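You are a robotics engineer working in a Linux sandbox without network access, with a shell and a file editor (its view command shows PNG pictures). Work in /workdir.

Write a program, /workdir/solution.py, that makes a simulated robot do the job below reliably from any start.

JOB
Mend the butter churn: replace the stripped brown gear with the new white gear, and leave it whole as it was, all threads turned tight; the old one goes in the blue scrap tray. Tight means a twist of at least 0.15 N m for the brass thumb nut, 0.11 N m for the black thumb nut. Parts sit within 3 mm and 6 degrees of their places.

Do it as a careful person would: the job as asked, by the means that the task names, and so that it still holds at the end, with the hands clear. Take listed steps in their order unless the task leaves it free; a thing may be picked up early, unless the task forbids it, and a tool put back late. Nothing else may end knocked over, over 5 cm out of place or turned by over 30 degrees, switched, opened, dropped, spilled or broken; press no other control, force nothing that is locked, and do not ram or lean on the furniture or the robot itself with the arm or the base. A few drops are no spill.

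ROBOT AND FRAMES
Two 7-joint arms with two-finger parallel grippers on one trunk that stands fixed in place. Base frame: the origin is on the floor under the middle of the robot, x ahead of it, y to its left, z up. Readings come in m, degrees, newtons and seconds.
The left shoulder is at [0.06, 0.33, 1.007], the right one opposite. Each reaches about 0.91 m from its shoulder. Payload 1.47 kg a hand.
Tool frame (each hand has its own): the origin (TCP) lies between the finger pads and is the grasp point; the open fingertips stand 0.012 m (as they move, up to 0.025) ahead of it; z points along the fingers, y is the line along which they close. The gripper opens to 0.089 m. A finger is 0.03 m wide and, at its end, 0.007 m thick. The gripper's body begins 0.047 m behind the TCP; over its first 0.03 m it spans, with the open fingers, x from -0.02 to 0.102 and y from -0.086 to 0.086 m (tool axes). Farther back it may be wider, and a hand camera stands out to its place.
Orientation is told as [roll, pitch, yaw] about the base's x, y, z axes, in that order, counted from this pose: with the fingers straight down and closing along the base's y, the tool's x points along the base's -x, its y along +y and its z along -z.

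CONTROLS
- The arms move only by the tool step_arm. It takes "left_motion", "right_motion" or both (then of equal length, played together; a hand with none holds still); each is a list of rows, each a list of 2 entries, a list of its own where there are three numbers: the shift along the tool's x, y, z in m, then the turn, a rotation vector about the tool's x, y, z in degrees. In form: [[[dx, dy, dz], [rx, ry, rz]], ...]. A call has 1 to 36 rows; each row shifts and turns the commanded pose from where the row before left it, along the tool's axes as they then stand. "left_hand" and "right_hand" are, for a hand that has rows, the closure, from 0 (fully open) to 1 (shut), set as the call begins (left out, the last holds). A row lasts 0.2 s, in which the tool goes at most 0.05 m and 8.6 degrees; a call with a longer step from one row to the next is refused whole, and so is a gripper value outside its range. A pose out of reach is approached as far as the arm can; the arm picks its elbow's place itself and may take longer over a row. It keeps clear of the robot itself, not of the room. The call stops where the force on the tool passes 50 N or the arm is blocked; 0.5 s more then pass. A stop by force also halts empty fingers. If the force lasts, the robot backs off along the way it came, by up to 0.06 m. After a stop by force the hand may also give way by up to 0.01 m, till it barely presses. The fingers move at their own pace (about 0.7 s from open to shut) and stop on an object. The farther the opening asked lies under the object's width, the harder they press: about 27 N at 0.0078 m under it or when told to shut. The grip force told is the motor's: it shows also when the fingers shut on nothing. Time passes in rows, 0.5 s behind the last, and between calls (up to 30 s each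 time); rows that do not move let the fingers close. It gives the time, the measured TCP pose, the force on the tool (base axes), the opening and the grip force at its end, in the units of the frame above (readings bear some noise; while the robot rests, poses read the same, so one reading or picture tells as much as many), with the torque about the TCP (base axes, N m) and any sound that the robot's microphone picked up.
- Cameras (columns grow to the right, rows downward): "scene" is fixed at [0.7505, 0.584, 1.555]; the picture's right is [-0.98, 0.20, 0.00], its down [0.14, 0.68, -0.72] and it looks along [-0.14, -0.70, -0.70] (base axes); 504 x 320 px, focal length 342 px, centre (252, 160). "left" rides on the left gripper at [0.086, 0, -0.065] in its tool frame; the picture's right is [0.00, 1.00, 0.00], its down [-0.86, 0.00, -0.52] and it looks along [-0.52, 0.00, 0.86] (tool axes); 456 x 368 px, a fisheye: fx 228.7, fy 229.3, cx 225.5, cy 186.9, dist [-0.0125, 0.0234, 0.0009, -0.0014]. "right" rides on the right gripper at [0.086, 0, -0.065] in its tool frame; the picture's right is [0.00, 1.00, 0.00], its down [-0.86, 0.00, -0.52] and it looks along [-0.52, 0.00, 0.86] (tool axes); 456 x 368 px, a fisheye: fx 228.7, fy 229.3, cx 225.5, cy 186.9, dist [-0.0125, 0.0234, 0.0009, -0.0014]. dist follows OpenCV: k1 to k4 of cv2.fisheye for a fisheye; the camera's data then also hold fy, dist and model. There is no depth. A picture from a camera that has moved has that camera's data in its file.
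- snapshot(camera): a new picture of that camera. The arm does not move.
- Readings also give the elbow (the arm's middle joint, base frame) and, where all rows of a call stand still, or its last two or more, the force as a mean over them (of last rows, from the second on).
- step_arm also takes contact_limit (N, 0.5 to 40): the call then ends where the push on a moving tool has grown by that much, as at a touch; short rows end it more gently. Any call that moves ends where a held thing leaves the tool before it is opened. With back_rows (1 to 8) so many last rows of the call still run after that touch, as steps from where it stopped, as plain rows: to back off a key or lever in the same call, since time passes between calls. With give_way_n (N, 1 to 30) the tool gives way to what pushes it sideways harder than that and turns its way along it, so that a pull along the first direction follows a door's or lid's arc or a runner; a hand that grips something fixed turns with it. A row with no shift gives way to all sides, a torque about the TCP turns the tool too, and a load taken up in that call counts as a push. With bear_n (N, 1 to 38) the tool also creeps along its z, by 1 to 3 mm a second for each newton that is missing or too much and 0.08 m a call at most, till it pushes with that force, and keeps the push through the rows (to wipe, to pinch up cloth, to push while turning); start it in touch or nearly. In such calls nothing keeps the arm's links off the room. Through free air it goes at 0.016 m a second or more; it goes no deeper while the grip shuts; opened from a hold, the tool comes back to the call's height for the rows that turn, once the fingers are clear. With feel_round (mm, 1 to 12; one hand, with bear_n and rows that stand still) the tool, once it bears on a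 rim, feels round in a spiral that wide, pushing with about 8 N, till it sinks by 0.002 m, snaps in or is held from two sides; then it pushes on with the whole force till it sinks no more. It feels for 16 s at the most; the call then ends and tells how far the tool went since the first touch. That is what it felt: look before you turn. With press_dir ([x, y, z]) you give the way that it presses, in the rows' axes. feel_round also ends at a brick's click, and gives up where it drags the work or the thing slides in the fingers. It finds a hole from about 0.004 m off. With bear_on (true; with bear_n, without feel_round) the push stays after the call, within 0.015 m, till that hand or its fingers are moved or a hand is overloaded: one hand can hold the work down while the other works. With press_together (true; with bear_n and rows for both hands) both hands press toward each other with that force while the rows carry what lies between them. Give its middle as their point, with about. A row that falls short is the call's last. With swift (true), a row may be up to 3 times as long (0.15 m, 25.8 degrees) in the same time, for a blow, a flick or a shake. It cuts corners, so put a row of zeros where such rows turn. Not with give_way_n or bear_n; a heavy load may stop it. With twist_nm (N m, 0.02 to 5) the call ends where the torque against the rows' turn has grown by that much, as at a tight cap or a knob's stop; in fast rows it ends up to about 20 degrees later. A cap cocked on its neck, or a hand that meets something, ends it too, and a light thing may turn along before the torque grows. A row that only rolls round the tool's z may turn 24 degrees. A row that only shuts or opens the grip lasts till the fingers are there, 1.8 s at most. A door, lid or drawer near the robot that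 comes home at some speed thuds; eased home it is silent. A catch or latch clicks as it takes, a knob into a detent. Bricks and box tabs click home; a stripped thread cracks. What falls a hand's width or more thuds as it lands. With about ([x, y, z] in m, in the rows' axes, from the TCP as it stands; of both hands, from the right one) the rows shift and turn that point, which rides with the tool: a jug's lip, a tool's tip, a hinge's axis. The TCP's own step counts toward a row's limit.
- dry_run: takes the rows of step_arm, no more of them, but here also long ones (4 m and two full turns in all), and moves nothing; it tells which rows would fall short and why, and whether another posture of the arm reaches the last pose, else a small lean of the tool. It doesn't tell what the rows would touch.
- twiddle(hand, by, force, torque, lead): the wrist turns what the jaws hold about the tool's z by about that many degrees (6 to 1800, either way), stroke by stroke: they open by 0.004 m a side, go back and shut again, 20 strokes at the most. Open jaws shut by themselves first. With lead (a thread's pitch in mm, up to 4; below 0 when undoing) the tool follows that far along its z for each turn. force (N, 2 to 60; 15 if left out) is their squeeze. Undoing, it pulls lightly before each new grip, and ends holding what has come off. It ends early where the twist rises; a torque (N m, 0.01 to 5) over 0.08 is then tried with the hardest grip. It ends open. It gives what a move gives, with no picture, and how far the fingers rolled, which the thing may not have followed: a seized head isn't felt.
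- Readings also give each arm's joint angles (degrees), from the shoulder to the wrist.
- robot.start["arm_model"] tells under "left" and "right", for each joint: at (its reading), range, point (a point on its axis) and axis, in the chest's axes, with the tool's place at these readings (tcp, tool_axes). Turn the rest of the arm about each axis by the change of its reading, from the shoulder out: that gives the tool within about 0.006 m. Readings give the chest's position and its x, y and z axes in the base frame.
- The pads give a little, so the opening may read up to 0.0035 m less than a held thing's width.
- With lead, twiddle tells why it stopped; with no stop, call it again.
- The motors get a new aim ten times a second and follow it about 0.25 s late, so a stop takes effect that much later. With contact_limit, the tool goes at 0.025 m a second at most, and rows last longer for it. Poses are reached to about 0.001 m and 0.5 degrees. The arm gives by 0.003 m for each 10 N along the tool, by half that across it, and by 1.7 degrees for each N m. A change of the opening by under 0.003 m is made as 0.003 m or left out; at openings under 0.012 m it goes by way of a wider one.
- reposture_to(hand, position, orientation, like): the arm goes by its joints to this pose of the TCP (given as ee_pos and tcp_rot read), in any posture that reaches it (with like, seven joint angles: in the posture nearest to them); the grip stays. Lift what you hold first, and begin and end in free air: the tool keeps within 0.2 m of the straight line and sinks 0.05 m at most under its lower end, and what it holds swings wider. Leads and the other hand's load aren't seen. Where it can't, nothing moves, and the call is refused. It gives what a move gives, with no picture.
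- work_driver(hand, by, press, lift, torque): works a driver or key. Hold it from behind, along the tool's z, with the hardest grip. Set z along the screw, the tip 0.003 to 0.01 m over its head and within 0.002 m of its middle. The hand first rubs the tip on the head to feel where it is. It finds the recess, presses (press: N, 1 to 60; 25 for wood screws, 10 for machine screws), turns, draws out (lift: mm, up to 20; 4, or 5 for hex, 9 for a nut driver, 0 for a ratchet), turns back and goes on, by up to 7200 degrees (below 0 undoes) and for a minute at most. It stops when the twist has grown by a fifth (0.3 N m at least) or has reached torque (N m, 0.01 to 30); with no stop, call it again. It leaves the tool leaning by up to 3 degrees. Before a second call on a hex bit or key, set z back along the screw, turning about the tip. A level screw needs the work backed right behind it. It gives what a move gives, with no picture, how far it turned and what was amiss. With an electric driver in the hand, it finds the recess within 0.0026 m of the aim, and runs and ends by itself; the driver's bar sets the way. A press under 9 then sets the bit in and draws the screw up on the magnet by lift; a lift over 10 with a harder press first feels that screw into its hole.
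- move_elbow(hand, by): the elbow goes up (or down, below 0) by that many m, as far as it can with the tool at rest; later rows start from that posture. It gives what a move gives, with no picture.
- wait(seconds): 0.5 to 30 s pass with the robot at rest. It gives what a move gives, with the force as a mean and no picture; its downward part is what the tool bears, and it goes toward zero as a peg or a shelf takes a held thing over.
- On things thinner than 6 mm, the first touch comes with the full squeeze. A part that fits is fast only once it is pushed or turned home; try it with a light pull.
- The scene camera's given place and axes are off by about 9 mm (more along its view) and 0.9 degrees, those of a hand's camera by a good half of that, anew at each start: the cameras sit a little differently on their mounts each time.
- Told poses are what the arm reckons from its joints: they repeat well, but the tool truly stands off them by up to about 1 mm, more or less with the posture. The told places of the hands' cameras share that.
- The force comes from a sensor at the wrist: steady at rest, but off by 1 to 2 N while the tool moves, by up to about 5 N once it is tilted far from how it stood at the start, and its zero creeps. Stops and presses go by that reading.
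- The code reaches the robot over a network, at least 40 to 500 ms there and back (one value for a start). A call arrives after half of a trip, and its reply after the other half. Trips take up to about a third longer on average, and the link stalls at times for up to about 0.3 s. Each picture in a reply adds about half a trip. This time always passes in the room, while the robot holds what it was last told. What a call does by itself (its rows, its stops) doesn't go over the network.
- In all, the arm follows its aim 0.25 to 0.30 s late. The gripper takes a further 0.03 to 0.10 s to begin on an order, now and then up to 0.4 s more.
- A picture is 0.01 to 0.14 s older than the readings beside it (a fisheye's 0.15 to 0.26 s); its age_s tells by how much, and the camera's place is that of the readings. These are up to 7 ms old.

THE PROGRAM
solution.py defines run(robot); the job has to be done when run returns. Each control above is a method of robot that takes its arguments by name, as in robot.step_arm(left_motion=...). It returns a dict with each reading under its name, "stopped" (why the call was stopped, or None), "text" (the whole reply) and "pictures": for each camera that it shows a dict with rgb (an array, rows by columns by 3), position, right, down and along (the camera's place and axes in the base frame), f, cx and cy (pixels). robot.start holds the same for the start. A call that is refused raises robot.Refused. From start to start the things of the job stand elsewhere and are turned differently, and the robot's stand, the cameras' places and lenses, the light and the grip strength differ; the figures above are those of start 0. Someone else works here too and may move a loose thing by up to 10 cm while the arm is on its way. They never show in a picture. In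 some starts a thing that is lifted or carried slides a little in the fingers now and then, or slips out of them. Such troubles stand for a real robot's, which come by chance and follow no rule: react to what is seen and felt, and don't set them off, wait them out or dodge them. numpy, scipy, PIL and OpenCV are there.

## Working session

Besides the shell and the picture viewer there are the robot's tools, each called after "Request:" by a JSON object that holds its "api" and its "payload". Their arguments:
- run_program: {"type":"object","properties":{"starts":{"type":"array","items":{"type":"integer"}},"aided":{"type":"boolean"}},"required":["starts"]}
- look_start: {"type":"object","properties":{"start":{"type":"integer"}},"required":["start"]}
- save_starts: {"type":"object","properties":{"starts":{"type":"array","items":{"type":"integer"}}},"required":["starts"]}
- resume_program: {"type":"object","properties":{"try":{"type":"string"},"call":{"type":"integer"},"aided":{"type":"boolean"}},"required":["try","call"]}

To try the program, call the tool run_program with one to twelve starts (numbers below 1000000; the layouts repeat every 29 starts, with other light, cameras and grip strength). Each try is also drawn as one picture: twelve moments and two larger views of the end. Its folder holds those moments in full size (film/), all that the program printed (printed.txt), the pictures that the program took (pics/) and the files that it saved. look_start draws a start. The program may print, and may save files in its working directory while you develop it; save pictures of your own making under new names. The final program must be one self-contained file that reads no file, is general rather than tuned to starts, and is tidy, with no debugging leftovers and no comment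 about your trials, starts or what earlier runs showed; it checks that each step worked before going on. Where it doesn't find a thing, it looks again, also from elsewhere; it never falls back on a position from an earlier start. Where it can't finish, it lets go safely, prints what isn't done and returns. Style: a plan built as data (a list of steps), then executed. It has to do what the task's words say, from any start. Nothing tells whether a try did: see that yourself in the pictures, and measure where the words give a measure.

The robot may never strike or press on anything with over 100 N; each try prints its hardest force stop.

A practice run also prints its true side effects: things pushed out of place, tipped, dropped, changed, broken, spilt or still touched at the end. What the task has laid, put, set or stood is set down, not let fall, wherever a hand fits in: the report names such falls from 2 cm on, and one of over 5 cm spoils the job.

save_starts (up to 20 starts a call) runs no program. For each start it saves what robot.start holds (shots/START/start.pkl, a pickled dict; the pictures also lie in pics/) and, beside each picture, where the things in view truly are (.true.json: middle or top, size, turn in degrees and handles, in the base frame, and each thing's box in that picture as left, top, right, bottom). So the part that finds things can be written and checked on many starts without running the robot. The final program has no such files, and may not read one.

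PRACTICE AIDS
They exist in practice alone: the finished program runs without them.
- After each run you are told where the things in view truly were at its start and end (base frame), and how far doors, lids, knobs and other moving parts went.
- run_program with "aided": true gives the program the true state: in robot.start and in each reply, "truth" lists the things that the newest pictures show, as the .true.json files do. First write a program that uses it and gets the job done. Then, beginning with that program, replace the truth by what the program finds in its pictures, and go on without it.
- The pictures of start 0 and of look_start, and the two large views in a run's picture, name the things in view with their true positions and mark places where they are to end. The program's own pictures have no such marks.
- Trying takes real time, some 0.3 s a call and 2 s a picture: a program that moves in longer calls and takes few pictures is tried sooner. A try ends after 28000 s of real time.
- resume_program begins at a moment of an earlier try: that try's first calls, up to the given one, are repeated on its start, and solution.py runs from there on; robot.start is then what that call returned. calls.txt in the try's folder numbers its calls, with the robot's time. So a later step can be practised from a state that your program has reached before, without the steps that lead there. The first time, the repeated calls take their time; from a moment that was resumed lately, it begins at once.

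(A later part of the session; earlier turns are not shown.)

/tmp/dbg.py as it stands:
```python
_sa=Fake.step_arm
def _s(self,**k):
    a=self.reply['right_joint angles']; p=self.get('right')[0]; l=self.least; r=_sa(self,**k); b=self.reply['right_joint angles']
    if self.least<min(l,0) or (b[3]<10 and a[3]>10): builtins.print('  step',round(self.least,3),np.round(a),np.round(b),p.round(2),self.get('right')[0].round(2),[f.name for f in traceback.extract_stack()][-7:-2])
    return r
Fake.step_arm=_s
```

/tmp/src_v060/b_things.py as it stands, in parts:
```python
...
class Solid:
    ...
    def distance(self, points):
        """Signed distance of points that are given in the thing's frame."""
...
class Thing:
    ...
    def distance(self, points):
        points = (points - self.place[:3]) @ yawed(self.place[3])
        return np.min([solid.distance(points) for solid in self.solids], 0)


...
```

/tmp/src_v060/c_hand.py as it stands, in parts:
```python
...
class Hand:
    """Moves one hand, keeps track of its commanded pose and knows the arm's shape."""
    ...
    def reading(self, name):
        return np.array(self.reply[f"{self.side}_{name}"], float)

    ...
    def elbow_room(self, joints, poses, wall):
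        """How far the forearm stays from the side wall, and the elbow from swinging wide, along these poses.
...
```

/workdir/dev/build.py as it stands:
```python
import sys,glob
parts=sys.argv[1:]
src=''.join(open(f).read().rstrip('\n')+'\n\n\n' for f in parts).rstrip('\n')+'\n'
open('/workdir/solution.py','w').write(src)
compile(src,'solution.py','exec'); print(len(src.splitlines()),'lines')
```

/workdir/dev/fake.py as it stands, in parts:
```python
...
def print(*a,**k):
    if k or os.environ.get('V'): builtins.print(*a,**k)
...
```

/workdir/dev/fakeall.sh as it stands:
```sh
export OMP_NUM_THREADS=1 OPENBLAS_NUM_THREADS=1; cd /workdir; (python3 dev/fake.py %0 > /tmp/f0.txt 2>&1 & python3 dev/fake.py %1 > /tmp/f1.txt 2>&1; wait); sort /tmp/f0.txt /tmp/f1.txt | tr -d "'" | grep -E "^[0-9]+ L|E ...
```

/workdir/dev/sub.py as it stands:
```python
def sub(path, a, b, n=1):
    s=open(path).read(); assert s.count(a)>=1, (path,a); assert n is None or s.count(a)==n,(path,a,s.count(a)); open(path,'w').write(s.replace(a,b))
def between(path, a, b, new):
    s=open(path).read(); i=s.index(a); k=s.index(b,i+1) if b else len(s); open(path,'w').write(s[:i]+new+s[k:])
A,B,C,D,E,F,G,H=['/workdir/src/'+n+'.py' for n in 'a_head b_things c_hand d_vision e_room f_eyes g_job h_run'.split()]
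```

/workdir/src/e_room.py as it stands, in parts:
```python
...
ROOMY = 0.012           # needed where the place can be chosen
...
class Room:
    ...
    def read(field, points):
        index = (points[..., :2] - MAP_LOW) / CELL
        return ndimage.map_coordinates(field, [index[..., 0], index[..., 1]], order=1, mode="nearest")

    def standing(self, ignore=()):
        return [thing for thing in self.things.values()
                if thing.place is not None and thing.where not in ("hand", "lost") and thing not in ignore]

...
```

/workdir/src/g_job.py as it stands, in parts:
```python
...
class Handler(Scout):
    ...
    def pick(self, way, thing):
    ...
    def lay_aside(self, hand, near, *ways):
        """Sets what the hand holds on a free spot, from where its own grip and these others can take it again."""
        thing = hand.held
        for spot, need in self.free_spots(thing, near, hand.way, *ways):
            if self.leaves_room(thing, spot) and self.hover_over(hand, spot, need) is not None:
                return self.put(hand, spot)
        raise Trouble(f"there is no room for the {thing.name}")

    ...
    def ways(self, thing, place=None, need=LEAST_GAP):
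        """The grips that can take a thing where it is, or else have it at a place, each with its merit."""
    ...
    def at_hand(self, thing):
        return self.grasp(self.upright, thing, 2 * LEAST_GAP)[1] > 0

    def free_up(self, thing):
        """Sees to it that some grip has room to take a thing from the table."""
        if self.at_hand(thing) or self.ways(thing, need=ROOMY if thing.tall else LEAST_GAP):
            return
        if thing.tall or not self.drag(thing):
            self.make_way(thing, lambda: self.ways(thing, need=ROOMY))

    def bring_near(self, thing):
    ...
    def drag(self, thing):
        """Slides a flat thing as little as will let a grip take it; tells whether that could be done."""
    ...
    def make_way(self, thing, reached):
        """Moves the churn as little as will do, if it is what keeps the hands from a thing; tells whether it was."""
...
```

View /tmp/m.png

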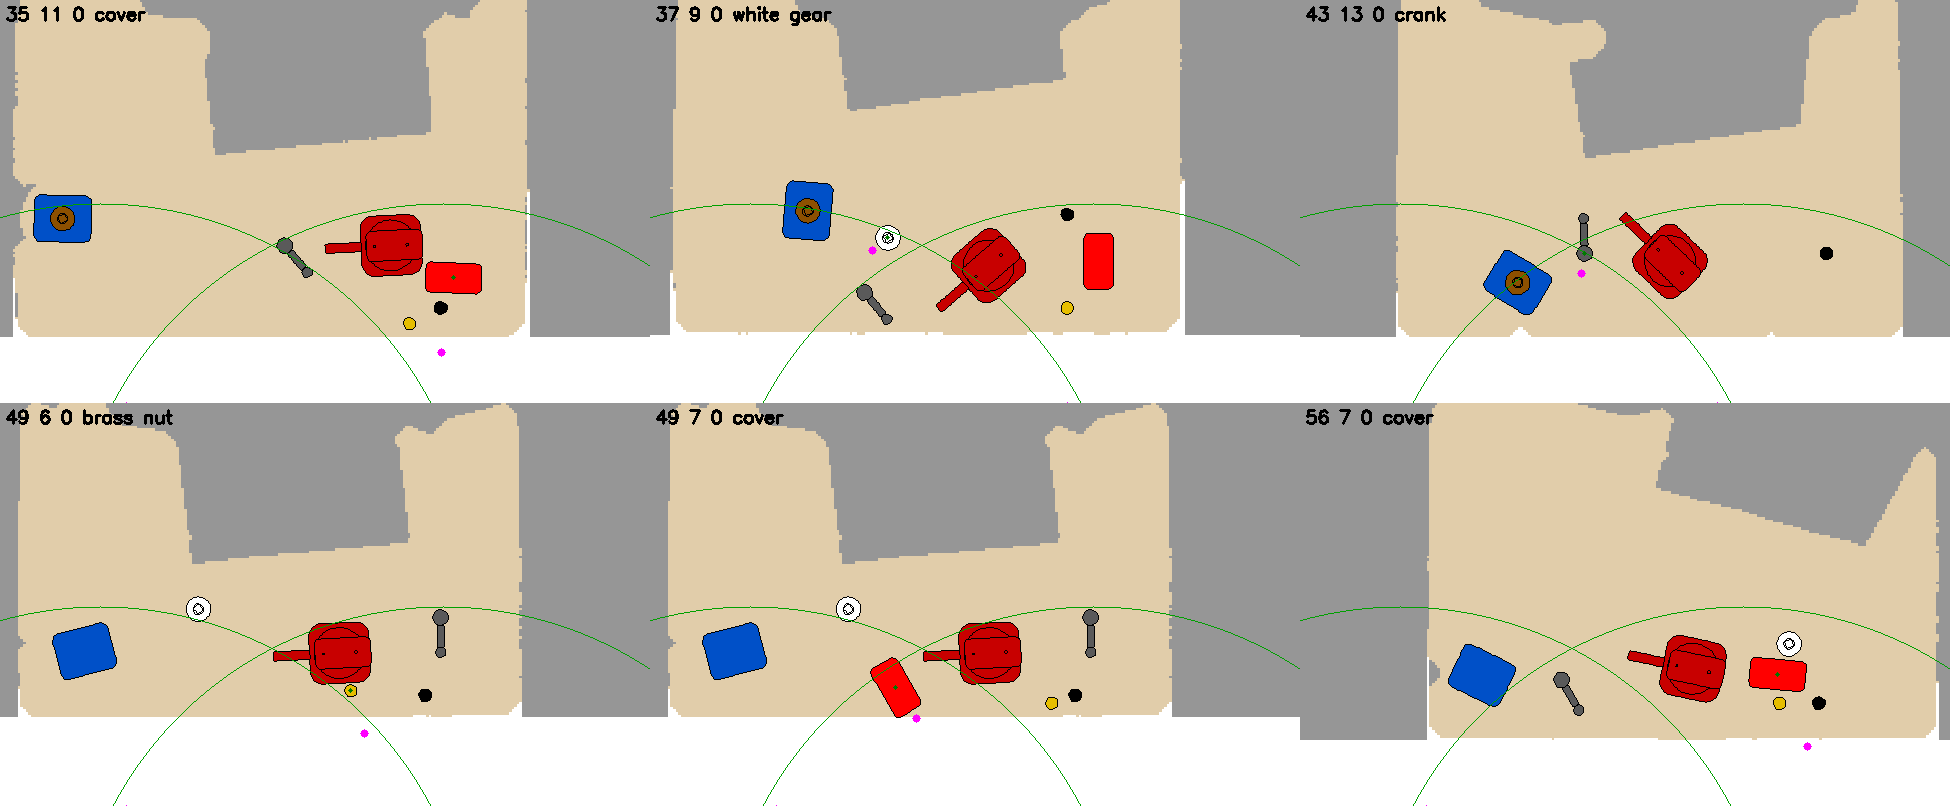

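```bash
cd /workdir; export OMP_NUM_THREADS=1 OPENBLAS_NUM_THREADS=1; cat > /tmp/e.py <<'E'
exec(open('dev/sub.py').read())
sub(G,'''        if thing.tall or not self.drag(thing):
            self.make_way(thing, lambda: self.ways(thing, need=ROOMY))
''','''        dragged = not thing.tall and self.drag(thing)
        if not dragged and not self.make_way(thing, lambda: self.ways(thing, need=ROOMY)):
            self.clear_round(thing)

    def clear_round(self, thing):
        """Lays the parts that hem a thing in farther off."""
        reserved, self.room.reserved = self.room.reserved, [thing.place]
        for other in self.room.standing([thing]):
            if other.seat and other.where == "table" and thing.distance(other.place[:3]) < 0.05 and self.at_hand(other):
                self.pick(self.upright, other)
                self.lay_aside(self.right, other.place)
        self.room.reserved = reserved
''')
E
python3 /tmp/e.py; W=1 python3 dev/upsets.py fall 1 35/10/0 37/8/0 43/13/0 49/5/0 49/6/0 56/6/0 2>&1 | cut -c1-330
```

```text
    fell to [ 0.721 -0.021] lying 209 slip install>insert 
    fell to [ 0.721 -0.021] lying 209 the left hand has no clear way recover>retrieve>retrieve>lie_of>locate>locate ('elbow', array([  0.39,  -0.28,   1.13, 180.01,  -0.05,   0.02]), array([  0.64,   0.02,   0.86, 211.09,   0.  ,   0.  ]), array([0.05  , 0.0303]))
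    fell to [ 0.721 -0.021] lying 209 the left hand has no clear way recover>retrieve>retrieve>lie_of>locate>locate ('elbow', array([  0.39,  -0.28,   1.13, 180.01,  -0.05,   0.02]), array([  0.64,   0.02,   0.86, 211.09,   0.  ,   0.  ]), array([0.05  , 0.0303]))
    fell to [ 0.721 -0.021] lying 209 the left hand has no clear way recover>retrieve>retrieve>lie_of>locate>locate ('elbow', array([  0.39,  -0.28,   1.13, 180.01,  -0.05,   0.02]), array([  0.64,   0.02,   0.86, 211.09,   0.  ,   0.  ]), array([0.05  , 0.0303]))
    fell to [ 0.619 -0.152] flat slip remove>lay_aside>put>put 
    fell to [0.629 0.027] flat slip remove>lay_aside>put>put 
    fell to [ 0.638 -0.35 ] flat slip install>insert 
    fell to [ 0.638 -0.35 ] flat the cover can't be brought where it has to go install>bring_near>relay 
    fell to [ 0.677 -0.029] lying 92 slip install>insert 
    fell to [ 0.677 -0.029] lying 92 the left hand has no clear way recover>retrieve>retrieve>lie_of>locate>locate ('elbow', array([  0.39,  -0.28,   1.13, 180.04,   0.01,  -0.  ]), array([  0.65,  -0.06,   0.9 , 206.02,   0.  ,   0.  ]), array([0.05  , 0.0223]))
    fell to [ 0.677 -0.029] lying 92 the left hand has no clear way recover>retrieve>retrieve>lie_of>locate>locate ('elbow', array([  0.39,  -0.28,   1.13, 180.04,   0.01,  -0.  ]), array([  0.65,  -0.06,   0.9 , 206.02,   0.  ,   0.  ]), array([0.05  , 0.0223]))
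    fell to [ 0.677 -0.029] lying 92 the left hand has no clear way recover>retrieve>retrieve>lie_of>locate>locate ('elbow', array([  0.39,  -0.28,   1.13, 180.04,   0.01,  -0.  ]), array([  0.65,  -0.06,   0.9 , 206.02,   0.  ,   0.  ]), array([0.05  , 0.0223]))
    fell to [ 0.65  -0.396] flat slip remove>lay_aside>put>put 
brass nut 1 of 1
cover 1 of 3
crank 1 of 1
white gear 1 of 1
35/10/0 fell to [ 0.638 -0.35 ] flat churn [ 0.7  -0.23] [black:r0/12] None 7s
37/8/0 fell to [ 0.721 -0.021] lying 209 churn [ 0.66 -0.13] [white:l8/30, tip16>16.0, tip8>8.0, tip0>60.0] fit the white gear: the left hand has no clear way 18s
43/13/0 fell to [ 0.677 -0.029] lying 92 churn [ 0.67 -0.19] [tip-15>60.0] fit the crank: the left hand has no clear way 16s
49/5/0 fell to [ 0.619 -0.152] flat churn [ 0.69 -0.13] [] later: the brass nut cant be brought where it has to go 12s
49/6/0 fell to [0.629 0.027] flat churn [ 0.69 -0.13] [cover:r45/19, cover:r16/30, cover:r16/30] later: the right hand cant get at the cover 4s
56/6/0 fell to [ 0.65  -0.396] flat churn [ 0.66 -0.23] [brass:r0/8] None 8s
```

```bash
cd /workdir; export OMP_NUM_THREADS=1 OPENBLAS_NUM_THREADS=1; cat > /tmp/dbg.py <<'E'
_se=Hand.set_elbow
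def se(self,path,wall):
    j0=self.reading('joint angles'); r=_se(self,path,wall)
    if r<0.0: builtins.print('      ',self.side,'aim',self.aim.round(2),'to',path[-1].round(2),len(path),'room %.3f'%r,'now %.3f'%self.elbow_room(self.reading('joint angles'),[self.aim],wall),j0.round(),self.reading('joint angles').round())
    return r
Hand.set_elbow=se
E
D=1 W=1 python3 dev/upsets.py fall 1 37/8/0 2>&1 | cut -c1-260 | head -24;  D=1 W=1 python3 dev/upsets.py fall 1 43/13/0 2>&1 | cut -c1-260 | head -14
```

```text
    fell to [ 0.721 -0.021] lying 209 slip install>insert 
    fell to [ 0.721 -0.021] lying 209 the left hand has no clear way recover>retrieve>retrieve>lie_of>locate>locate ('elbow', array([  0.39,  -0.28,   1.13, 180.01,  -0.05,   0.02]), array([  0.64,   0.02,   0.86, 211.09,   0.  ,   0.  ]), array([0.05  , 0.030
    fell to [ 0.721 -0.021] lying 209 the left hand has no clear way recover>retrieve>retrieve>lie_of>locate>locate ('elbow', array([  0.39,  -0.28,   1.13, 180.01,  -0.05,   0.02]), array([  0.64,   0.02,   0.86, 211.09,   0.  ,   0.  ]), array([0.05  , 0.030
    fell to [ 0.721 -0.021] lying 209 the left hand has no clear way recover>retrieve>retrieve>lie_of>locate>locate ('elbow', array([  0.39,  -0.28,   1.13, 180.01,  -0.05,   0.02]), array([  0.64,   0.02,   0.86, 211.09,   0.  ,   0.  ]), array([0.05  , 0.030
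white gear 1 of 1
37/8/0 fell to [ 0.721 -0.021] lying 209 churn [ 0.66 -0.13] [white:l8/30, tip16>16.0, tip8>8.0, tip0>60.0] fit the white gear: the left hand has no clear way 17s
    fell to [ 0.677 -0.029] lying 92 slip install>insert 
    fell to [ 0.677 -0.029] lying 92 the left hand has no clear way recover>retrieve>retrieve>lie_of>locate>locate ('elbow', array([  0.39,  -0.28,   1.13, 180.04,   0.01,  -0.  ]), array([  0.65,  -0.06,   0.9 , 206.02,   0.  ,   0.  ]), array([0.05  , 0.0223
    fell to [ 0.677 -0.029] lying 92 the left hand has no clear way recover>retrieve>retrieve>lie_of>locate>locate ('elbow', array([  0.39,  -0.28,   1.13, 180.04,   0.01,  -0.  ]), array([  0.65,  -0.06,   0.9 , 206.02,   0.  ,   0.  ]), array([0.05  , 0.0223
    fell to [ 0.677 -0.029] lying 92 the left hand has no clear way recover>retrieve>retrieve>lie_of>locate>locate ('elbow', array([  0.39,  -0.28,   1.13, 180.04,   0.01,  -0.  ]), array([  0.65,  -0.06,   0.9 , 206.02,   0.  ,   0.  ]), array([0.05  , 0.0223
crank 1 of 1
43/13/0 fell to [ 0.677 -0.029] lying 92 churn [ 0.67 -0.19] [tip-15>60.0] fit the crank: the left hand has no clear way 16s
```

```bash
cd /workdir && ls src dev dev/keep && wc -l src/*.py && awk 'length>120' src/*.py | head && diff -rq src /tmp/src_v060
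```

```text
dev:
base.py
build.py
carries.py
check.py
collect1.py
droptail.py
elbows.py
env.py
fake.py
fakeall.sh
holds.py
inland.py
inland.sh
inserts.py
inserts2.py
inserts3.py
keep
kin.py
layouts.py
lib.py
lies.py
logtail.py
mont.py
resume.py
resume2.py
shifttail.py
short.py
slides.py
sub.py
synth.py
tr.sh
upsets.py
walls.py
x1.py

dev/keep:
clean_v057.py
clean_v060.py

src:
a_head.py
b_things.py
c_hand.py
d_vision.py
e_room.py
f_eyes.py
g_job.py
h_run.py
  126 src/a_head.py
  136 src/b_things.py
  243 src/c_hand.py
  191 src/d_vision.py
  177 src/e_room.py
  192 src/f_eyes.py
  661 src/g_job.py
   45 src/h_run.py
 1771 total
Files src/a_head.py and /tmp/src_v060/a_head.py differ
Files src/e_room.py and /tmp/src_v060/e_room.py differ
Files src/f_eyes.py and /tmp/src_v060/f_eyes.py differ
Files src/g_job.py and /tmp/src_v060/g_job.py differ
Files src/h_run.py and /tmp/src_v060/h_run.py differ
```

```bash
cd /workdir && diff -u /tmp/src_v060/g_job.py src/g_job.py; diff -u /tmp/src_v060/e_room.py src/e_room.py; diff -u /tmp/src_v060/f_eyes.py src/f_eyes.py; diff -u /tmp/src_v060/h_run.py src/h_run.py
```

```text
--- /tmp/src_v060/g_job.py	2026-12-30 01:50:22.550069530 +0000
+++ src/g_job.py	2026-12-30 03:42:26.572906427 +0000
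@@ -162,8 +162,18 @@
         """Sees to it that some grip has room to take a thing from the table."""
         if self.at_hand(thing) or self.ways(thing, need=ROOMY if thing.tall else LEAST_GAP):
             return
-        if thing.tall or not self.drag(thing):
-            self.make_way(thing, lambda: self.ways(thing, need=ROOMY))
+        dragged = not thing.tall and self.drag(thing)
+        if not dragged and not self.make_way(thing, lambda: self.ways(thing, need=ROOMY)):
+            self.clear_round(thing)
+
+    def clear_round(self, thing):
+        """Lays the parts that hem a thing in farther off."""
+        reserved, self.room.reserved = self.room.reserved, [thing.place]
+        for other in self.room.standing([thing]):
+            if other.seat and other.where == "table" and thing.distance(other.place[:3]) < 0.05 and self.at_hand(other):
+                self.pick(self.upright, other)
+                self.lay_aside(self.right, other.place)
+        self.room.reserved = reserved
 
     def bring_near(self, thing):
         """Brings a part to where the upright right hand can take it."""
@@ -291,6 +301,7 @@
 # ---------------------------------------------------------------- the job
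 
 THREAD_TURNS = 6.0      # from a nut's first catch to its seat
+BESIDE_CHURN = np.array([0.0, -0.17, 0.0, 0.0])     # about where its parts are laid
 STROKE_RATE = 9.5       # degrees a row; slow enough for the hand to give way, so that the churn stands still
 
 
@@ -345,13 +356,20 @@
 
     # ------------------------------------------------------------ taking apart
 
+    def reserve_spot(self):
+        """Keeps the safest spot on the table free for the cover, of which the fingers get the least hold."""
+        spots = self.free_spots(self.cover, self.churn.place + BESIDE_CHURN, self.upright)
+        self.room.reserved = [spot for spot, _ in islice(spots, 1)]
+
     def remove(self, name):
         thing = self.things[name]
+        if thing is self.cover:
+            self.room.reserved = []
         if thing.where == "churn":
             self.take_off(thing)
         for hand in (self.right, self.left):
             if hand.held is thing:
-                self.lay_aside(hand, self.churn.place + [-0.03, -0.17, 0.0, 0.0])
+                self.lay_aside(hand, self.churn.place + BESIDE_CHURN)
 
     def scrap(self, name):
         """Takes a gear off the churn and stands it in the tray, by way of the table where the tray is far."""
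--- /tmp/src_v060/e_room.py	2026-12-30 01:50:22.550025260 +0000
+++ src/e_room.py	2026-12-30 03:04:31.913417918 +0000
@@ -27,6 +27,7 @@
     def __init__(self, things):
         self.things = things
         self.table_z = self.inland = self.open = self.wall = None
+        self.reserved = []      # spots that had better stay free
 
     def cells(self):
         return grid(MAP_LOW, MAP_HIGH, CELL, self.table_z)
@@ -154,8 +155,10 @@
         spots = self.cells()[::3, ::3].reshape(-1, 3)
         inland = self.read(self.inland, spots) - 0.6 * thing.radius
         spare = np.min([grip.reach - norm(spots[:, :2] - grip.hand.shoulder[:2]) for grip in grips], 0)
-        cost = 0.5 * norm(spots[:, :2] - near[:2]) + 2 * np.maximum(0.05 - inland, 0) + 2 * np.maximum(0.035 - spare, 0)
-        cost[(inland < 0.02) | (spare < 0)] = np.inf
+        cost = 0.5 * norm(spots[:, :2] - near[:2]) + 12 * np.maximum(0.12 - inland, 0) ** 2
+        cost += np.where((inland < 0.02) | (spare < 0), np.inf, 2 * np.maximum(0.035 - spare, 0))
+        for spot in self.reserved:
+            cost += 4 * np.maximum(0.1 + 0.6 * thing.radius - norm(spots - spot[:3]), 0)
         for other in self.standing([thing]):
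             distance = np.min([other.distance(spots + z * UP) for z in (0.0, 0.16)], 0) - 0.6 * thing.radius
             wanted = 0.1 if other.height > 0.05 else 0.05
--- /tmp/src_v060/f_eyes.py	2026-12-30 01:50:22.549985010 +0000
+++ src/f_eyes.py	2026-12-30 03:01:12.248514179 +0000
@@ -95,6 +95,9 @@
         if self.room.inland is None:
             self.check(self.right, self.right.move(pose, settle=1))
         else:
+            if index == 0:      # each round of the table winds the arm up a little
+                self.go(self.right, self.right.rest)
+                self.right.straighten()
             self.go(self.right, pose, settle=1)
         return self.snap(self.right)
 
--- /tmp/src_v060/h_run.py	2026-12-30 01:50:22.550040490 +0000
+++ src/h_run.py	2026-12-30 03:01:12.247954579 +0000
@@ -2,6 +2,7 @@
     ("straighten the arms", Job.get_ready),
     ("survey the table", Job.survey),
     ("measure the churn", Job.take_measure),
+    ("choose a spot for the cover", Job.reserve_spot),
     ("take off the black nut", Job.remove, "black nut"),
     ("take off the crank", Job.remove, "crank"),
     ("take off the brass nut", Job.remove, "brass nut"),
```

```bash
cd /workdir && python3 dev/build.py src/*.py && cp solution.py dev/keep/clean_v062.py && (bash dev/fakeall.sh > /tmp/fakeall.txt 2>&1 &) ; sed -n 1,520p solution.py
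```

```text
1781 lines
"""Mends the butter churn: takes it apart, swaps the gear and puts it together again.

Lengths are in m, angles in degrees.  A hand's pose is (x, y, z, yaw, lean x, lean y), where the lean
tells how far the fingers point away from straight down.  A thing's place is (x, y, z of its foot, yaw).
"""
from contextlib import suppress
from dataclasses import dataclass
from itertools import islice, product

import cv2
import numpy as np
from scipy import ndimage
from scipy.optimize import least_squares
from scipy.spatial.transform import Rotation


class Trouble(Exception):
    """A step did not work."""


# ---------------------------------------------------------------- geometry

FINGERS_DOWN = np.diag([-1.0, 1.0, -1.0])
UP = np.array([0.0, 0.0, 1.0])


def norm(v):
    return np.linalg.norm(v, axis=-1)


def unit(v):
    return v / np.maximum(norm(v), 1e-9)[..., None]


def dot(a, b):
    return np.sum(a * b, -1, keepdims=True)


def wrap(angle, period=360.0):
    return (angle + period / 2) % period - period / 2


def heading(yaw):
    a = np.radians(yaw)
    return np.stack([np.cos(a), np.sin(a), np.zeros_like(a)], -1)


def bearing(v):
    return np.degrees(np.arctan2(v[..., 1], v[..., 0]))


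def turned(rotvec):
    return Rotation.from_rotvec(rotvec, degrees=True).as_matrix()


def yawed(yaw):
    return turned(np.multiply.outer(yaw, UP))


def axes_of(pose):
    """The tool's axes, as columns, at one pose or at many."""
    lean = np.stack([pose[..., 5], -pose[..., 4], np.zeros_like(pose[..., 4])], -1)
    return turned(lean) @ yawed(pose[..., 3]) @ FINGERS_DOWN


def pose_of(position, axes, near_yaw):
    z = axes[:, 2]
    lean = unit(z[:2]) * np.degrees(np.arctan2(norm(z[:2]), -z[2]))
    upright = turned([-lean[1], lean[0], 0.0]) @ axes @ FINGERS_DOWN
    return np.r_[position, near_yaw + wrap(bearing(upright[:, 0]) - near_yaw), lean]


def tool_pose(position, yaw, tilt=0.0):
    """Poses with a level closing line; a tilt swings the fingers toward the camera's side."""
    yaw = np.asarray(yaw, float)
    lean = -np.asarray(tilt, float)[..., None] * heading(yaw)[..., :2]
    return np.concatenate([position, yaw[..., None], lean], -1)


def shifted(pose, dx=0.0, dy=0.0, dz=0.0, yaw=0.0):
    return pose + np.array([dx, dy, dz, yaw, 0.0, 0.0])


def point_of(place, x=0.0, z=0.0):
    """The point x along a thing's own axis and z over its foot."""
    return place[..., :3] + x * heading(place[..., 3]) + z * UP


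def placed(points, place):
    """Points of a thing's frame in the base frame."""
    return points @ yawed(place[3]).T + place[:3]


def backed(poses, distance):
    """The poses drawn back along their fingers."""
    return poses - distance * np.concatenate([axes_of(poses)[..., 2], np.zeros_like(poses[..., :3])], -1)


def grid(low, high, cell, z=0.0):
    x, y = (np.arange(a, b, cell) for a, b in zip(low[:2], high[:2]))
    return np.stack(np.broadcast_arrays(x[:, None], y[None], z), -1)


def ramp(value, low, high):
    return np.clip((value - low) / (high - low), 0, 1)


def bell(value, spread):
    return np.exp(-0.5 * (value / spread) ** 2)


def sampled(poses, step, turn):
    """Poses along the straight legs between the given ones, without the first."""
    out = []
    for a, b in zip(poses, poses[1:]):
        angle = np.hypot(b[3] - a[3], norm(b[4:] - a[4:]))
        count = int(np.ceil(max(norm(b[:3] - a[:3]) / step, angle / turn, 1e-6)))
        out += [a + (b - a) * (i + 1) / count for i in range(count)]
    return np.array(out)


def tips_ahead(opening):
    """How far the fingertips stand ahead of the TCP."""
    return float(np.interp(opening, [0.0, 0.022, 0.036, 0.06, 0.089], [0.0247, 0.025, 0.0243, 0.0212, 0.0126]))


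# ---------------------------------------------------------------- the things of the job


@dataclass(frozen=True)
class Solid:
    """An upright prism with rounded corners; its middle lies x along the thing's own axis."""
    x: float
    length: float
    width: float
    corner: float
    bottom: float
    top: float

    def outline(self, spacing):
        """Points round its outline, and their outward normals."""
        a, b, r = self.length / 2 - self.corner, self.width / 2 - self.corner, self.corner
        corners = np.array([(a, -b, 0), (a, b, 0), (-a, b, 0), (-a, -b, 0), (a, -b, 0)])
        points, normals = [], []
        for k, (start, end) in enumerate(zip(corners, corners[1:])):
            side, arc = (int(np.ceil(length / spacing - 1e-6)) for length in (norm(end - start), np.pi / 2 * r))
            points += [start + (end - start) * (i + 0.5) / side for i in range(side)] + [end] * arc
            normals += [90.0 * k] * side + [90.0 * (k + (i + 0.5) / arc) for i in range(arc)]
        normals = heading(np.array(normals))
        return np.array(points) + r * normals + [self.x, 0.0, 0.0], normals

    def shell(self, spacing):
        ring = self.outline(spacing)[0]
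        return np.vstack([ring + self.bottom * UP, ring + self.top * UP])

    def distance(self, points):
        """Signed distance of points that are given in the thing's frame."""
        x = np.abs(points[..., 0] - self.x) - self.length / 2 + self.corner
        y = np.abs(points[..., 1]) - self.width / 2 + self.corner
        flat = np.hypot(np.maximum(x, 0), np.maximum(y, 0)) + np.minimum(np.maximum(x, y), 0) - self.corner
        high = np.maximum(points[..., 2] - self.top, self.bottom - points[..., 2])
        return np.hypot(np.maximum(flat, 0), np.maximum(high, 0)) + np.minimum(np.maximum(flat, high), 0)


def cylinder(diameter, bottom, top, x=0.0):
    return Solid(x, diameter, diameter, diameter / 2, bottom, top)


@dataclass(frozen=True)
class Mark:
    """A coloured piece of a thing, as the cameras see it."""
    solid: Solid
    colour: str
    weight: float = 1.0     # its part in the thing's score; below 0 where the colour is missing
    edge: str = "solid"     # the edge that stands out: all the "solid", its "far" side, its "top" face, or none


@dataclass(frozen=True)
class Lie:
    """A way in which a part can come to rest: spun about its own z, then tipped over toward its x."""
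    tip: float
    spin: float = 0.0
    grip: tuple = (0.0, 0.0, 0.0)       # where the fingers take it then, in its own frame


@dataclass(eq=False)
class Thing:
    name: str
    solids: tuple
    marks: tuple
    round: bool = False
    width: float = 0.0      # between the fingers, which take it round its own origin
    grip_z: float = 0.0     # height of the TCP over its foot
    slack: float = 0.012    # how far it can slide down between the fingers
    seat: tuple = ()        # x and z of its foot on the churn
    lift: float = 0.0       # how far it rises from its seat till it is free
    face: tuple = ()        # x and z of a point of its top that fingertips can touch
    lies: tuple = ()        # how it can lie after a fall, other than on its foot
    pitch: float = 0.0
    tight: float = 0.0
    where: str = "churn"    # or "table", "hand", "tray", "lost"
    place: np.ndarray = None

    @property
    def height(self):
        return max(solid.top for solid in self.solids)

    @property
    def tall(self):
        return self.height > 2 * self.radius

    @property
    def radius(self):
        return max(abs(solid.x) + solid.length / 2 for solid in self.solids)

    def shell(self, spacing):
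        return np.vstack([solid.shell(spacing) for solid in self.solids])

    def distance(self, points):
        points = (points - self.place[:3]) @ yawed(self.place[3])
        return np.min([solid.distance(points) for solid in self.solids], 0)


STUD_X, POST_X = -0.0315, 0.0315
JAR, LID = Solid(0.0, 0.116, 0.116, 0.025, 0.0, 0.135), cylinder(0.098, 0.135, 0.154)
HOUSING = Solid(0.0065, 0.108, 0.058, 0.011, 0.154, 0.172)
COVERED = Solid(0.0065, 0.108, 0.058, 0.011, 0.172, 0.182)
HANDLE = Solid(-0.092, 0.07, 0.018, 0.0, 0.15, 0.168)
STUD, POST = cylinder(0.005, 0.182, 0.191, STUD_X), cylinder(0.006, 0.172, 0.230, POST_X)
TRAY, TRAY_FLOOR = Solid(0.0, 0.11, 0.09, 0.014, 0.0, 0.022), 0.004
DISC, SHAFT = cylinder(0.047, 0.0, 0.008), cylinder(0.0205, 0.008, 0.045)
SQUARE = Solid(0.0, 0.014, 0.014, 0.0, 0.045, 0.060)
COVER = Solid(0.0, 0.108, 0.058, 0.011, 0.0, 0.010)
HUB, ARM = cylinder(0.03, 0.0, 0.019), Solid(0.036, 0.042, 0.014, 0.0, 0.0, 0.009)
KNOB = cylinder(0.02, 0.012, 0.042, 0.067)
BRASS, BLACK = cylinder(0.024, 0.0, 0.015), cylinder(0.025, 0.0, 0.016)


def make_things():
    gear = dict(solids=(DISC, SHAFT, SQUARE), round=True, width=0.0205, grip_z=0.046, slack=0.024,
                seat=(POST_X, 0.160), lift=0.070, face=(0.0, SQUARE.top), lies=(Lie(108.0, 0.0, (0.0, 0.0, 0.035)),))
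    bore = Mark(cylinder(0.0093, SQUARE.top, SQUARE.top), "black", 0.0, "top")
    nut = dict(round=True, grip_z=0.028, lift=0.009, lies=(Lie(90.0, 0.0, (0.0, 0.0, 0.008)),))
    by_knob = (KNOB.x, 0.0, 0.03)
    opened = (Mark(HOUSING, "red", 1.3, "far"), Mark(cylinder(DISC.width, 0.16, HOUSING.top, POST_X), "red", -0.4, ""))
    things = [
        Thing("churn", (JAR, LID, HOUSING, HANDLE, STUD, POST), opened, width=0.058, grip_z=0.184, where="table"),
        Thing("tray", (TRAY,), (Mark(TRAY, "blue"),), where="table"),
        Thing("white gear", marks=(Mark(DISC, "grey"), bore), where="table", **gear),
        Thing("brown gear", marks=(Mark(DISC, "amber"), bore), **gear),
        Thing("cover", (COVER,), (Mark(COVER, "red"), Mark(cylinder(0.016, 0.0, 0.005, 0.025), "red", -0.2, "")),
              width=0.058, grip_z=0.0235, slack=0.009, seat=(HOUSING.x, HOUSING.top), lift=0.058,
              face=(-0.011, COVER.top)),
        Thing("crank", (HUB, ARM, KNOB), (Mark(HUB, "grey", 0.5, "top"), Mark(ARM, "grey", 0.3, "top"),
                                          Mark(KNOB, "amber", 0.4)),
              width=0.03, grip_z=0.028, seat=(POST_X, 0.202), lift=0.028, face=(0.0, HUB.top),
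              lies=(Lie(90.0, 90.0, by_knob), Lie(90.0, -90.0, by_knob), Lie(160.0, 180.0, (0.0, 0.0, 0.01)))),
        Thing("brass nut", (BRASS,), (Mark(BRASS, "brass"),), width=0.024, seat=(STUD_X, 0.182),
              face=(0.0, BRASS.top), pitch=0.0008, tight=0.15, **nut),
        Thing("black nut", (BLACK,), (Mark(BLACK, "black"),), width=0.025, seat=(POST_X, 0.221),
              face=(0.0, BLACK.top), pitch=0.001, tight=0.11, **nut)]
    return {thing.name: thing for thing in things}


# ---------------------------------------------------------------- a hand and its arm

FULL_OPENING = 0.0888
STILL = [[0.0, 0.0, 0.0], [0.0, 0.0, 0.0]]
CAMERA_AT = np.array([0.086, 0.0, -0.065])
WRIST_RANGE = 155.0
BULGE = (0.085, 0.047)      # offset and radius with which the forearm stands out sideways at elbow and wrist
ELBOW_ROOM = 0.013
NO_LOAD = np.zeros((0, 4))


def load_of(thing, place, pose):
    """Small balls, in the tool's axes, round a thing that is held at this pose."""
    points = (placed(thing.shell(0.012), place) - pose[:3]) @ axes_of(pose)
    return np.c_[points, np.full(len(points), 0.001)]


class Hand:
    """Moves one hand, keeps track of its commanded pose and knows the arm's shape."""

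    def __init__(self, robot, side):
        self.robot, self.side, self.reply = robot, side, robot.start
        self.sign = 1.0 if side == "left" else -1.0
        self.model = robot.start["arm_model"][side]
        self.chest = np.array(robot.start["chest position"])
        points, tcp = np.array(self.model["point"]), np.array(self.model["tcp"])
        self.shoulder = points[0] + self.chest
        self.upper, self.fore = norm(points[3] - points[0]), norm(points[4] - points[3])
        self.length = float((tcp - points[4]) @ np.array(self.model["tool_axes"][2]))
        self.offset = np.sqrt(norm(tcp - points[4]) ** 2 - self.length ** 2)
        self.rest = tool_pose(np.r_[self.shoulder[:2] + [0.33, -0.05 * self.sign], self.shoulder[2] + 0.12], 180.0)
        self.aim = self.rest.copy()
        self.aim = self.pose
        self.mount, self.calibrated = np.zeros(7), False
        self.held, self.hold, self.way, self.load = None, None, None, NO_LOAD
        self.dead_ends = np.zeros((0, 6))       # poses to which it has found no way

    def reading(self, name):
        return np.array(self.reply[f"{self.side}_{name}"], float)

    @property
    def pose(self):
        axes = Rotation.from_euler("xyz", self.reading("tcp_rot"), degrees=True).as_matrix() @ FINGERS_DOWN
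        return pose_of(self.reading("ee_pos"), axes, self.aim[3])

    @property
    def opening(self):
        return float(self.reading("gripper_width"))

    def outward(self, position):
        """The yaw at which the wrist is in the middle of its range, with the camera facing the robot."""
        return 180.0 + bearing(position[..., :3] - self.shoulder)

    def wrist_yaw(self, position, yaw):
        middle = self.outward(position)
        return middle + wrap(yaw - middle)

    def shuns(self, poses):
        """For many poses: whether they lie close to a dead end."""
        return np.any(norm((poses[:, None] - self.dead_ends) * [1, 1, 1, 0.001, 0.004, 0.004]) < 0.025, 1)

    def take(self, thing, way):
        """Notes where in the hand a thing lies, from its place and the hand's pose."""
        pose = self.pose
        self.held, self.way, thing.where = thing, way, "hand"
        self.hold = np.r_[(thing.place[:3] - pose[:3]) @ yawed(pose[3]), thing.place[3] - pose[3]]
        self.load = load_of(thing, thing.place, pose)

    def give_up(self, where):
        """Notes that the held thing is now elsewhere, at the place where the hand has it."""
        self.held.place, self.held.where = self.held_place, where
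        self.held, self.load = None, NO_LOAD

    @property
    def held_place(self):
        pose = self.pose
        return np.r_[placed(self.hold[:3], pose), pose[3] + self.hold[3]]

    def pose_for(self, place, yaw):
        """The pose, at a yaw of the hand, that brings the held thing's foot to a place."""
        return tool_pose(place[:3] - yawed(yaw) @ self.hold[:3], yaw, self.way.tilt)

    def play(self, rows, opening=None, **options):
        if opening is not None:
            options[f"{self.side}_hand"] = float(np.clip(1 - opening / FULL_OPENING, 0, 1))
        self.reply = self.robot.step_arm(**{f"{self.side}_motion": rows}, **options)
        return self.reply["stopped"]

    def move(self, *poses, step=0.035, turn=8.0, settle=0, opening=None, **options):
        """Goes through the poses; tells why it stopped, if it did.  Rows are cut to the robot's resolution."""
        targets = sampled([self.aim, *poses], step, turn)
        for first in range(0, len(targets), 32):
            chunk, rows = targets[first:first + 32], []
            start, position, axes = self.aim, self.aim[:3], axes_of(self.aim)
            for target in chunk:
                shift = np.round(axes.T @ (target[:3] - position), 4)
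                rotvec = np.round(Rotation.from_matrix(axes.T @ axes_of(target)).as_rotvec(degrees=True), 1)
                position, axes = position + axes @ shift, axes @ turned(rotvec)
                rows.append([shift.tolist(), rotvec.tolist()])
            last = first + 32 >= len(targets)
            stopped = self.play(rows + [STILL] * (settle if last else 0), opening, **options)
            self.aim = pose_of(position, axes, chunk[-1][3])
            if stopped:
                self.resume_from(np.vstack([start, chunk]))
                return stopped
            if last:
                error = self.pose - self.aim
                astray = norm(error[:3]) > 0.003 or norm(error[3:]) > 1.5
                self.aim = self.aim + error * (1.0 if astray else 0.3 if settle and not options else 0.0)
        return None

    def resume_from(self, path):
        """After a stop the commanded pose lies on the path as far as the tool got, or is the measured one."""
        path = sampled(list(path), 0.0002, 1.0)
        self.aim = path[np.argmin(norm(path[:, :3] - self.reading("ee_pos")))]
        if "row's line" not in self.reply["text"] or norm(self.aim[:3] - self.pose[:3]) > 0.003:
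            self.aim = self.pose

    def feel(self, dz, force, step=0.003):
        """Goes up or down slowly; tells whether it met something."""
        return bool(self.move(shifted(self.aim, dz=dz), step=step, contact_limit=force))

    def grip(self, opening):
        self.play([STILL], opening)
        return self.opening

    def comply(self, rows, **options):
        """Stands for so many rows and gives way to what the fingers close on or push in."""
        self.play([STILL] * rows, give_way_n=1, **options)
        self.aim = self.pose

    def roll(self, yaw, rate=23.0, settle=0, **options):
        """Rolls the upright hand to a yaw; tells whether it was stopped."""
        count = int(np.ceil(abs(yaw - self.aim[3]) / rate)) or 1
        turns = np.diff(np.round(np.linspace(0, self.aim[3] - yaw, count + 1), 1))
        rows = [[[0.0, 0.0, 0.0], [0.0, 0.0, float(turn)]] for turn in turns]
        before = self.reading("joint angles")[6]
        stopped = self.play(rows + [STILL] * settle, **options)
        if stopped or options:
            self.aim = shifted(self.aim, yaw=self.sign * (self.reading("joint angles")[6] - before))
            self.aim = self.pose    # its yaw counts whole turns as the wrist's joint does
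        else:
            self.aim = shifted(self.aim, yaw=-turns.sum())
        return bool(stopped)

    def chain(self, joints, pose):
        """At these joint angles: a point on each joint's axis, the axes, the TCP, and its way and turn to a pose."""
        turn, shift, points, axes = np.eye(3), self.chest, [], []
        for angle, at, point, axis in zip(joints, *(np.array(self.model[k]) for k in ("at", "point", "axis"))):
            points, axes = points + [turn @ point + shift], axes + [turn @ axis]
            step = turned(unit(axis) * (angle - at))
            turn, shift = turn @ step, turn @ (point - step @ point) + shift
        tcp, tool = turn @ self.model["tcp"] + shift, turn @ np.array(self.model["tool_axes"]).T
        miss = np.r_[pose[:3] - tcp, Rotation.from_matrix(axes_of(pose) @ tool.T).as_rotvec()]
        return np.array(points), np.array(axes), tcp, miss

    def posture(self, pose, twist, near):
        """The joint angles, near the given ones, that reach a pose with the upper arm's joint at a twist."""
        def misses(change):
            return np.r_[self.chain(near + change, pose)[3], 1e-3 * (near[2] + change[2] - twist), 1e-5 * change]

        return near + least_squares(misses, np.zeros(7)).x

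    def reposture(self, pose, joints):
        angles = Rotation.from_matrix(axes_of(pose) @ FINGERS_DOWN).as_euler("xyz", degrees=True)
        self.reply = self.robot.reposture_to(hand=self.side, position=pose[:3].tolist(), orientation=angles.tolist(),
                                             like=joints.tolist())
        self.aim = pose.copy()
        if norm(self.pose[:3] - pose[:3]) > 0.01:
            self.aim = self.pose
            raise Trouble(f"the {self.side} arm did not get into its posture")

    def straighten(self):
        """Goes to the rest pose with the elbow up, in the plane of shoulder and wrist."""
        self.reposture(self.rest, self.posture(self.rest, 0.0, [0.0, -10.0, 0.0, 110.0, 0.0, 80.0, 0.0]))

    def elbow_room(self, joints, poses, wall):
        """How far the forearm stays from the side wall, and the elbow from swinging wide, along these poses.

        The robot follows them with the least motion of its joints.
        """
        room = np.inf
        for pose in poses:
            points, axes, tcp, miss = self.chain(joints, pose)
            rates = np.c_[np.cross(axes, tcp - points), axes]
            joints = joints + np.degrees(rates @ np.linalg.solve(rates.T @ rates + 0.0004 * np.eye(6), miss))
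            bulges = (points + BULGE[0] * self.sign * axes)[[3, 5]]
            aside = (points[3] - self.shoulder) @ unit(np.cross(UP, points[5] - self.shoulder))
            room = min(room, bulges[:, 1].min() - BULGE[1] - wall, 0.185 - abs(aside))
        return room

    def set_elbow(self, path, wall):
        """Turns the elbow about the resting tool first, if it would swing too far on a path; tells its room then."""
        poses, joints = sampled([self.aim, *path, path[-1]], 0.02, 5.0), self.reading("joint angles")
        room = self.elbow_room(joints, poses, wall)
        if room > ELBOW_ROOM:
            return room
        twists = joints[2] / 2 + np.arange(-40, 41, 10)
        rooms = [self.elbow_room(self.posture(self.aim, twist, joints), poses, wall) for twist in twists]
        best = np.argmax(np.minimum(rooms, 2 * ELBOW_ROOM) - np.abs(twists - joints[2]) / 8000)
        if rooms[best] > room + 0.003:
            stages = int(abs(twists[best] - joints[2]) / 24) + 1      # in one long swing the tool would sag
            with suppress(self.robot.Refused):
                for twist in np.linspace(joints[2], twists[best], stages + 1)[1:]:
                    self.reposture(self.aim, self.posture(self.aim, twist, joints))
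        return self.elbow_room(self.reading("joint angles"), poses, wall)

    def limbs(self, poses):
        """For many poses: how much reach is to spare, the wrist, the forearm's way and the wrist's outer side."""
        z = axes_of(poses)[:, :, 2]
        flange = poses[:, :3] - self.length * z
        forearm, side = unit(flange - self.shoulder) - 0.25 * UP, unit(np.cross(UP, flange - self.shoulder))
        for _ in range(4):
            hinge = np.cross(forearm, z)
            hinge = unit(hinge * np.sign(dot(hinge, side)) + 0.15 * (side - z * dot(side, z)))
            wrist = flange - self.offset * np.cross(z, hinge)
            span = norm(wrist - self.shoulder)
            line = (wrist - self.shoulder) / span[:, None]
            cosine = (self.fore ** 2 + span ** 2 - self.upper ** 2) / (2 * self.fore * span)
            dip = (np.arccos(np.clip(cosine, -1, 1)) + 0.22)[:, None]
            forearm = line * np.cos(dip) - unit(UP - line * line[:, 2:]) * np.sin(dip)
        awkward = (dot(hinge, side)[:, 0] < 0.5) | (np.abs(poses[:, 3] - self.outward(poses)) > WRIST_RANGE + 10)
        return np.where(awkward, -1.0, self.upper + self.fore - span), wrist, forearm, self.sign * hinge

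    def spheres(self, poses, opening, load):
        """For many poses: the reach to spare and balls that enclose arm, hand and load (in tool axes)."""
        spare, wrist, forearm, outer = self.limbs(poses)
        tip, half = tips_ahead(opening), opening / 2
        balls = [(0.093, 0, -0.075, 0.026), (0.06, 0, -0.105, 0.015), (-0.045, 0, -0.11, 0.027),
                 (0, 0, -0.17, 0.045), (0, 0, -0.21, 0.045), (0, 0, -0.25, 0.045), *load]
        for s in (1, -1):
            balls += [(x, s * (half + 0.004), tip - back, 0.008) for x in (-0.008, 0.008) for back in (0.008, 0.026)]
            balls += [(0, s * (half + 0.016), -0.03, 0.018), (0, s * (0.046 + half / 2), -0.058, 0.018),
                      (0, s * 0.02, -0.08, 0.036), (0, s * 0.015, -0.12, 0.04)]
        balls = np.array(balls, float)
        centres = poses[:, None, :3] + np.einsum("nij,kj->nki", axes_of(poses), balls[:, :3])
        arm = np.array([(0, -0.015, 0.048), (0, 0.04, 0.05), (0, *BULGE), (0.06, 0.09, 0.035), (0.12, 0.075, 0.035),
                        (0.18, 0.035, 0.048), (0.25, 0, 0.056), (0.32, 0, 0.058)])
        limbs = wrist[:, None] - arm[:, :1] * forearm[:, None] + arm[:, 1:2] * outer[:, None]
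        link = (wrist + poses[:, :3] - 0.18 * axes_of(poses)[:, :, 2])[:, None] / 2
        return spare, np.concatenate([centres, limbs, link], 1), np.r_[balls[:, 3], arm[:, 2], 0.045]


# ---------------------------------------------------------------- seeing

# Colours are told against the table's wood.  Each has a contrast, for edges, and a share from 0 to 1, for areas.
COLOURS = {
    "red": ((1, -1, 0), lambda r, g, b: ramp(1 - g / r, 0.14, 0.26) * ramp(b / g, 0.6, 0.85)),
    "blue": ((-1, 0, 1), lambda r, g, b: ramp(1 - r / g, 0.13, 0.22) * ramp(1 - r / b, 0.3, 0.4)),
    "brass": ((0, 1, -1), lambda r, g, b: ramp(1 - b / g, 0.18, 0.32)),
    "amber": ((1, 0, -1), lambda r, g, b: ramp(1 - b / g, 0.04, 0.11)),
    "grey": ((-1, 0, 1), lambda r, g, b: ramp(1 - r / b, 0.05, 0.13) * ramp(r / g, 0.7, 0.85)),
    "black": ((-1, 0, 0), lambda r, g, b: ramp(r, 0.85, 0.6) * COLOURS["grey"][1](r, g, b)),
    "wood": ((0, 0, 0), lambda r, g, b: ramp(0.11 - np.hypot(1 - r / g, 1 - b / g), 0.0, 0.06))}
CAMERA_SLANT = 31.2     # between the hand camera's view and the fingers
FREE_VIEW = 40.0        # the fingers hide what lies farther than this from their own direction
```

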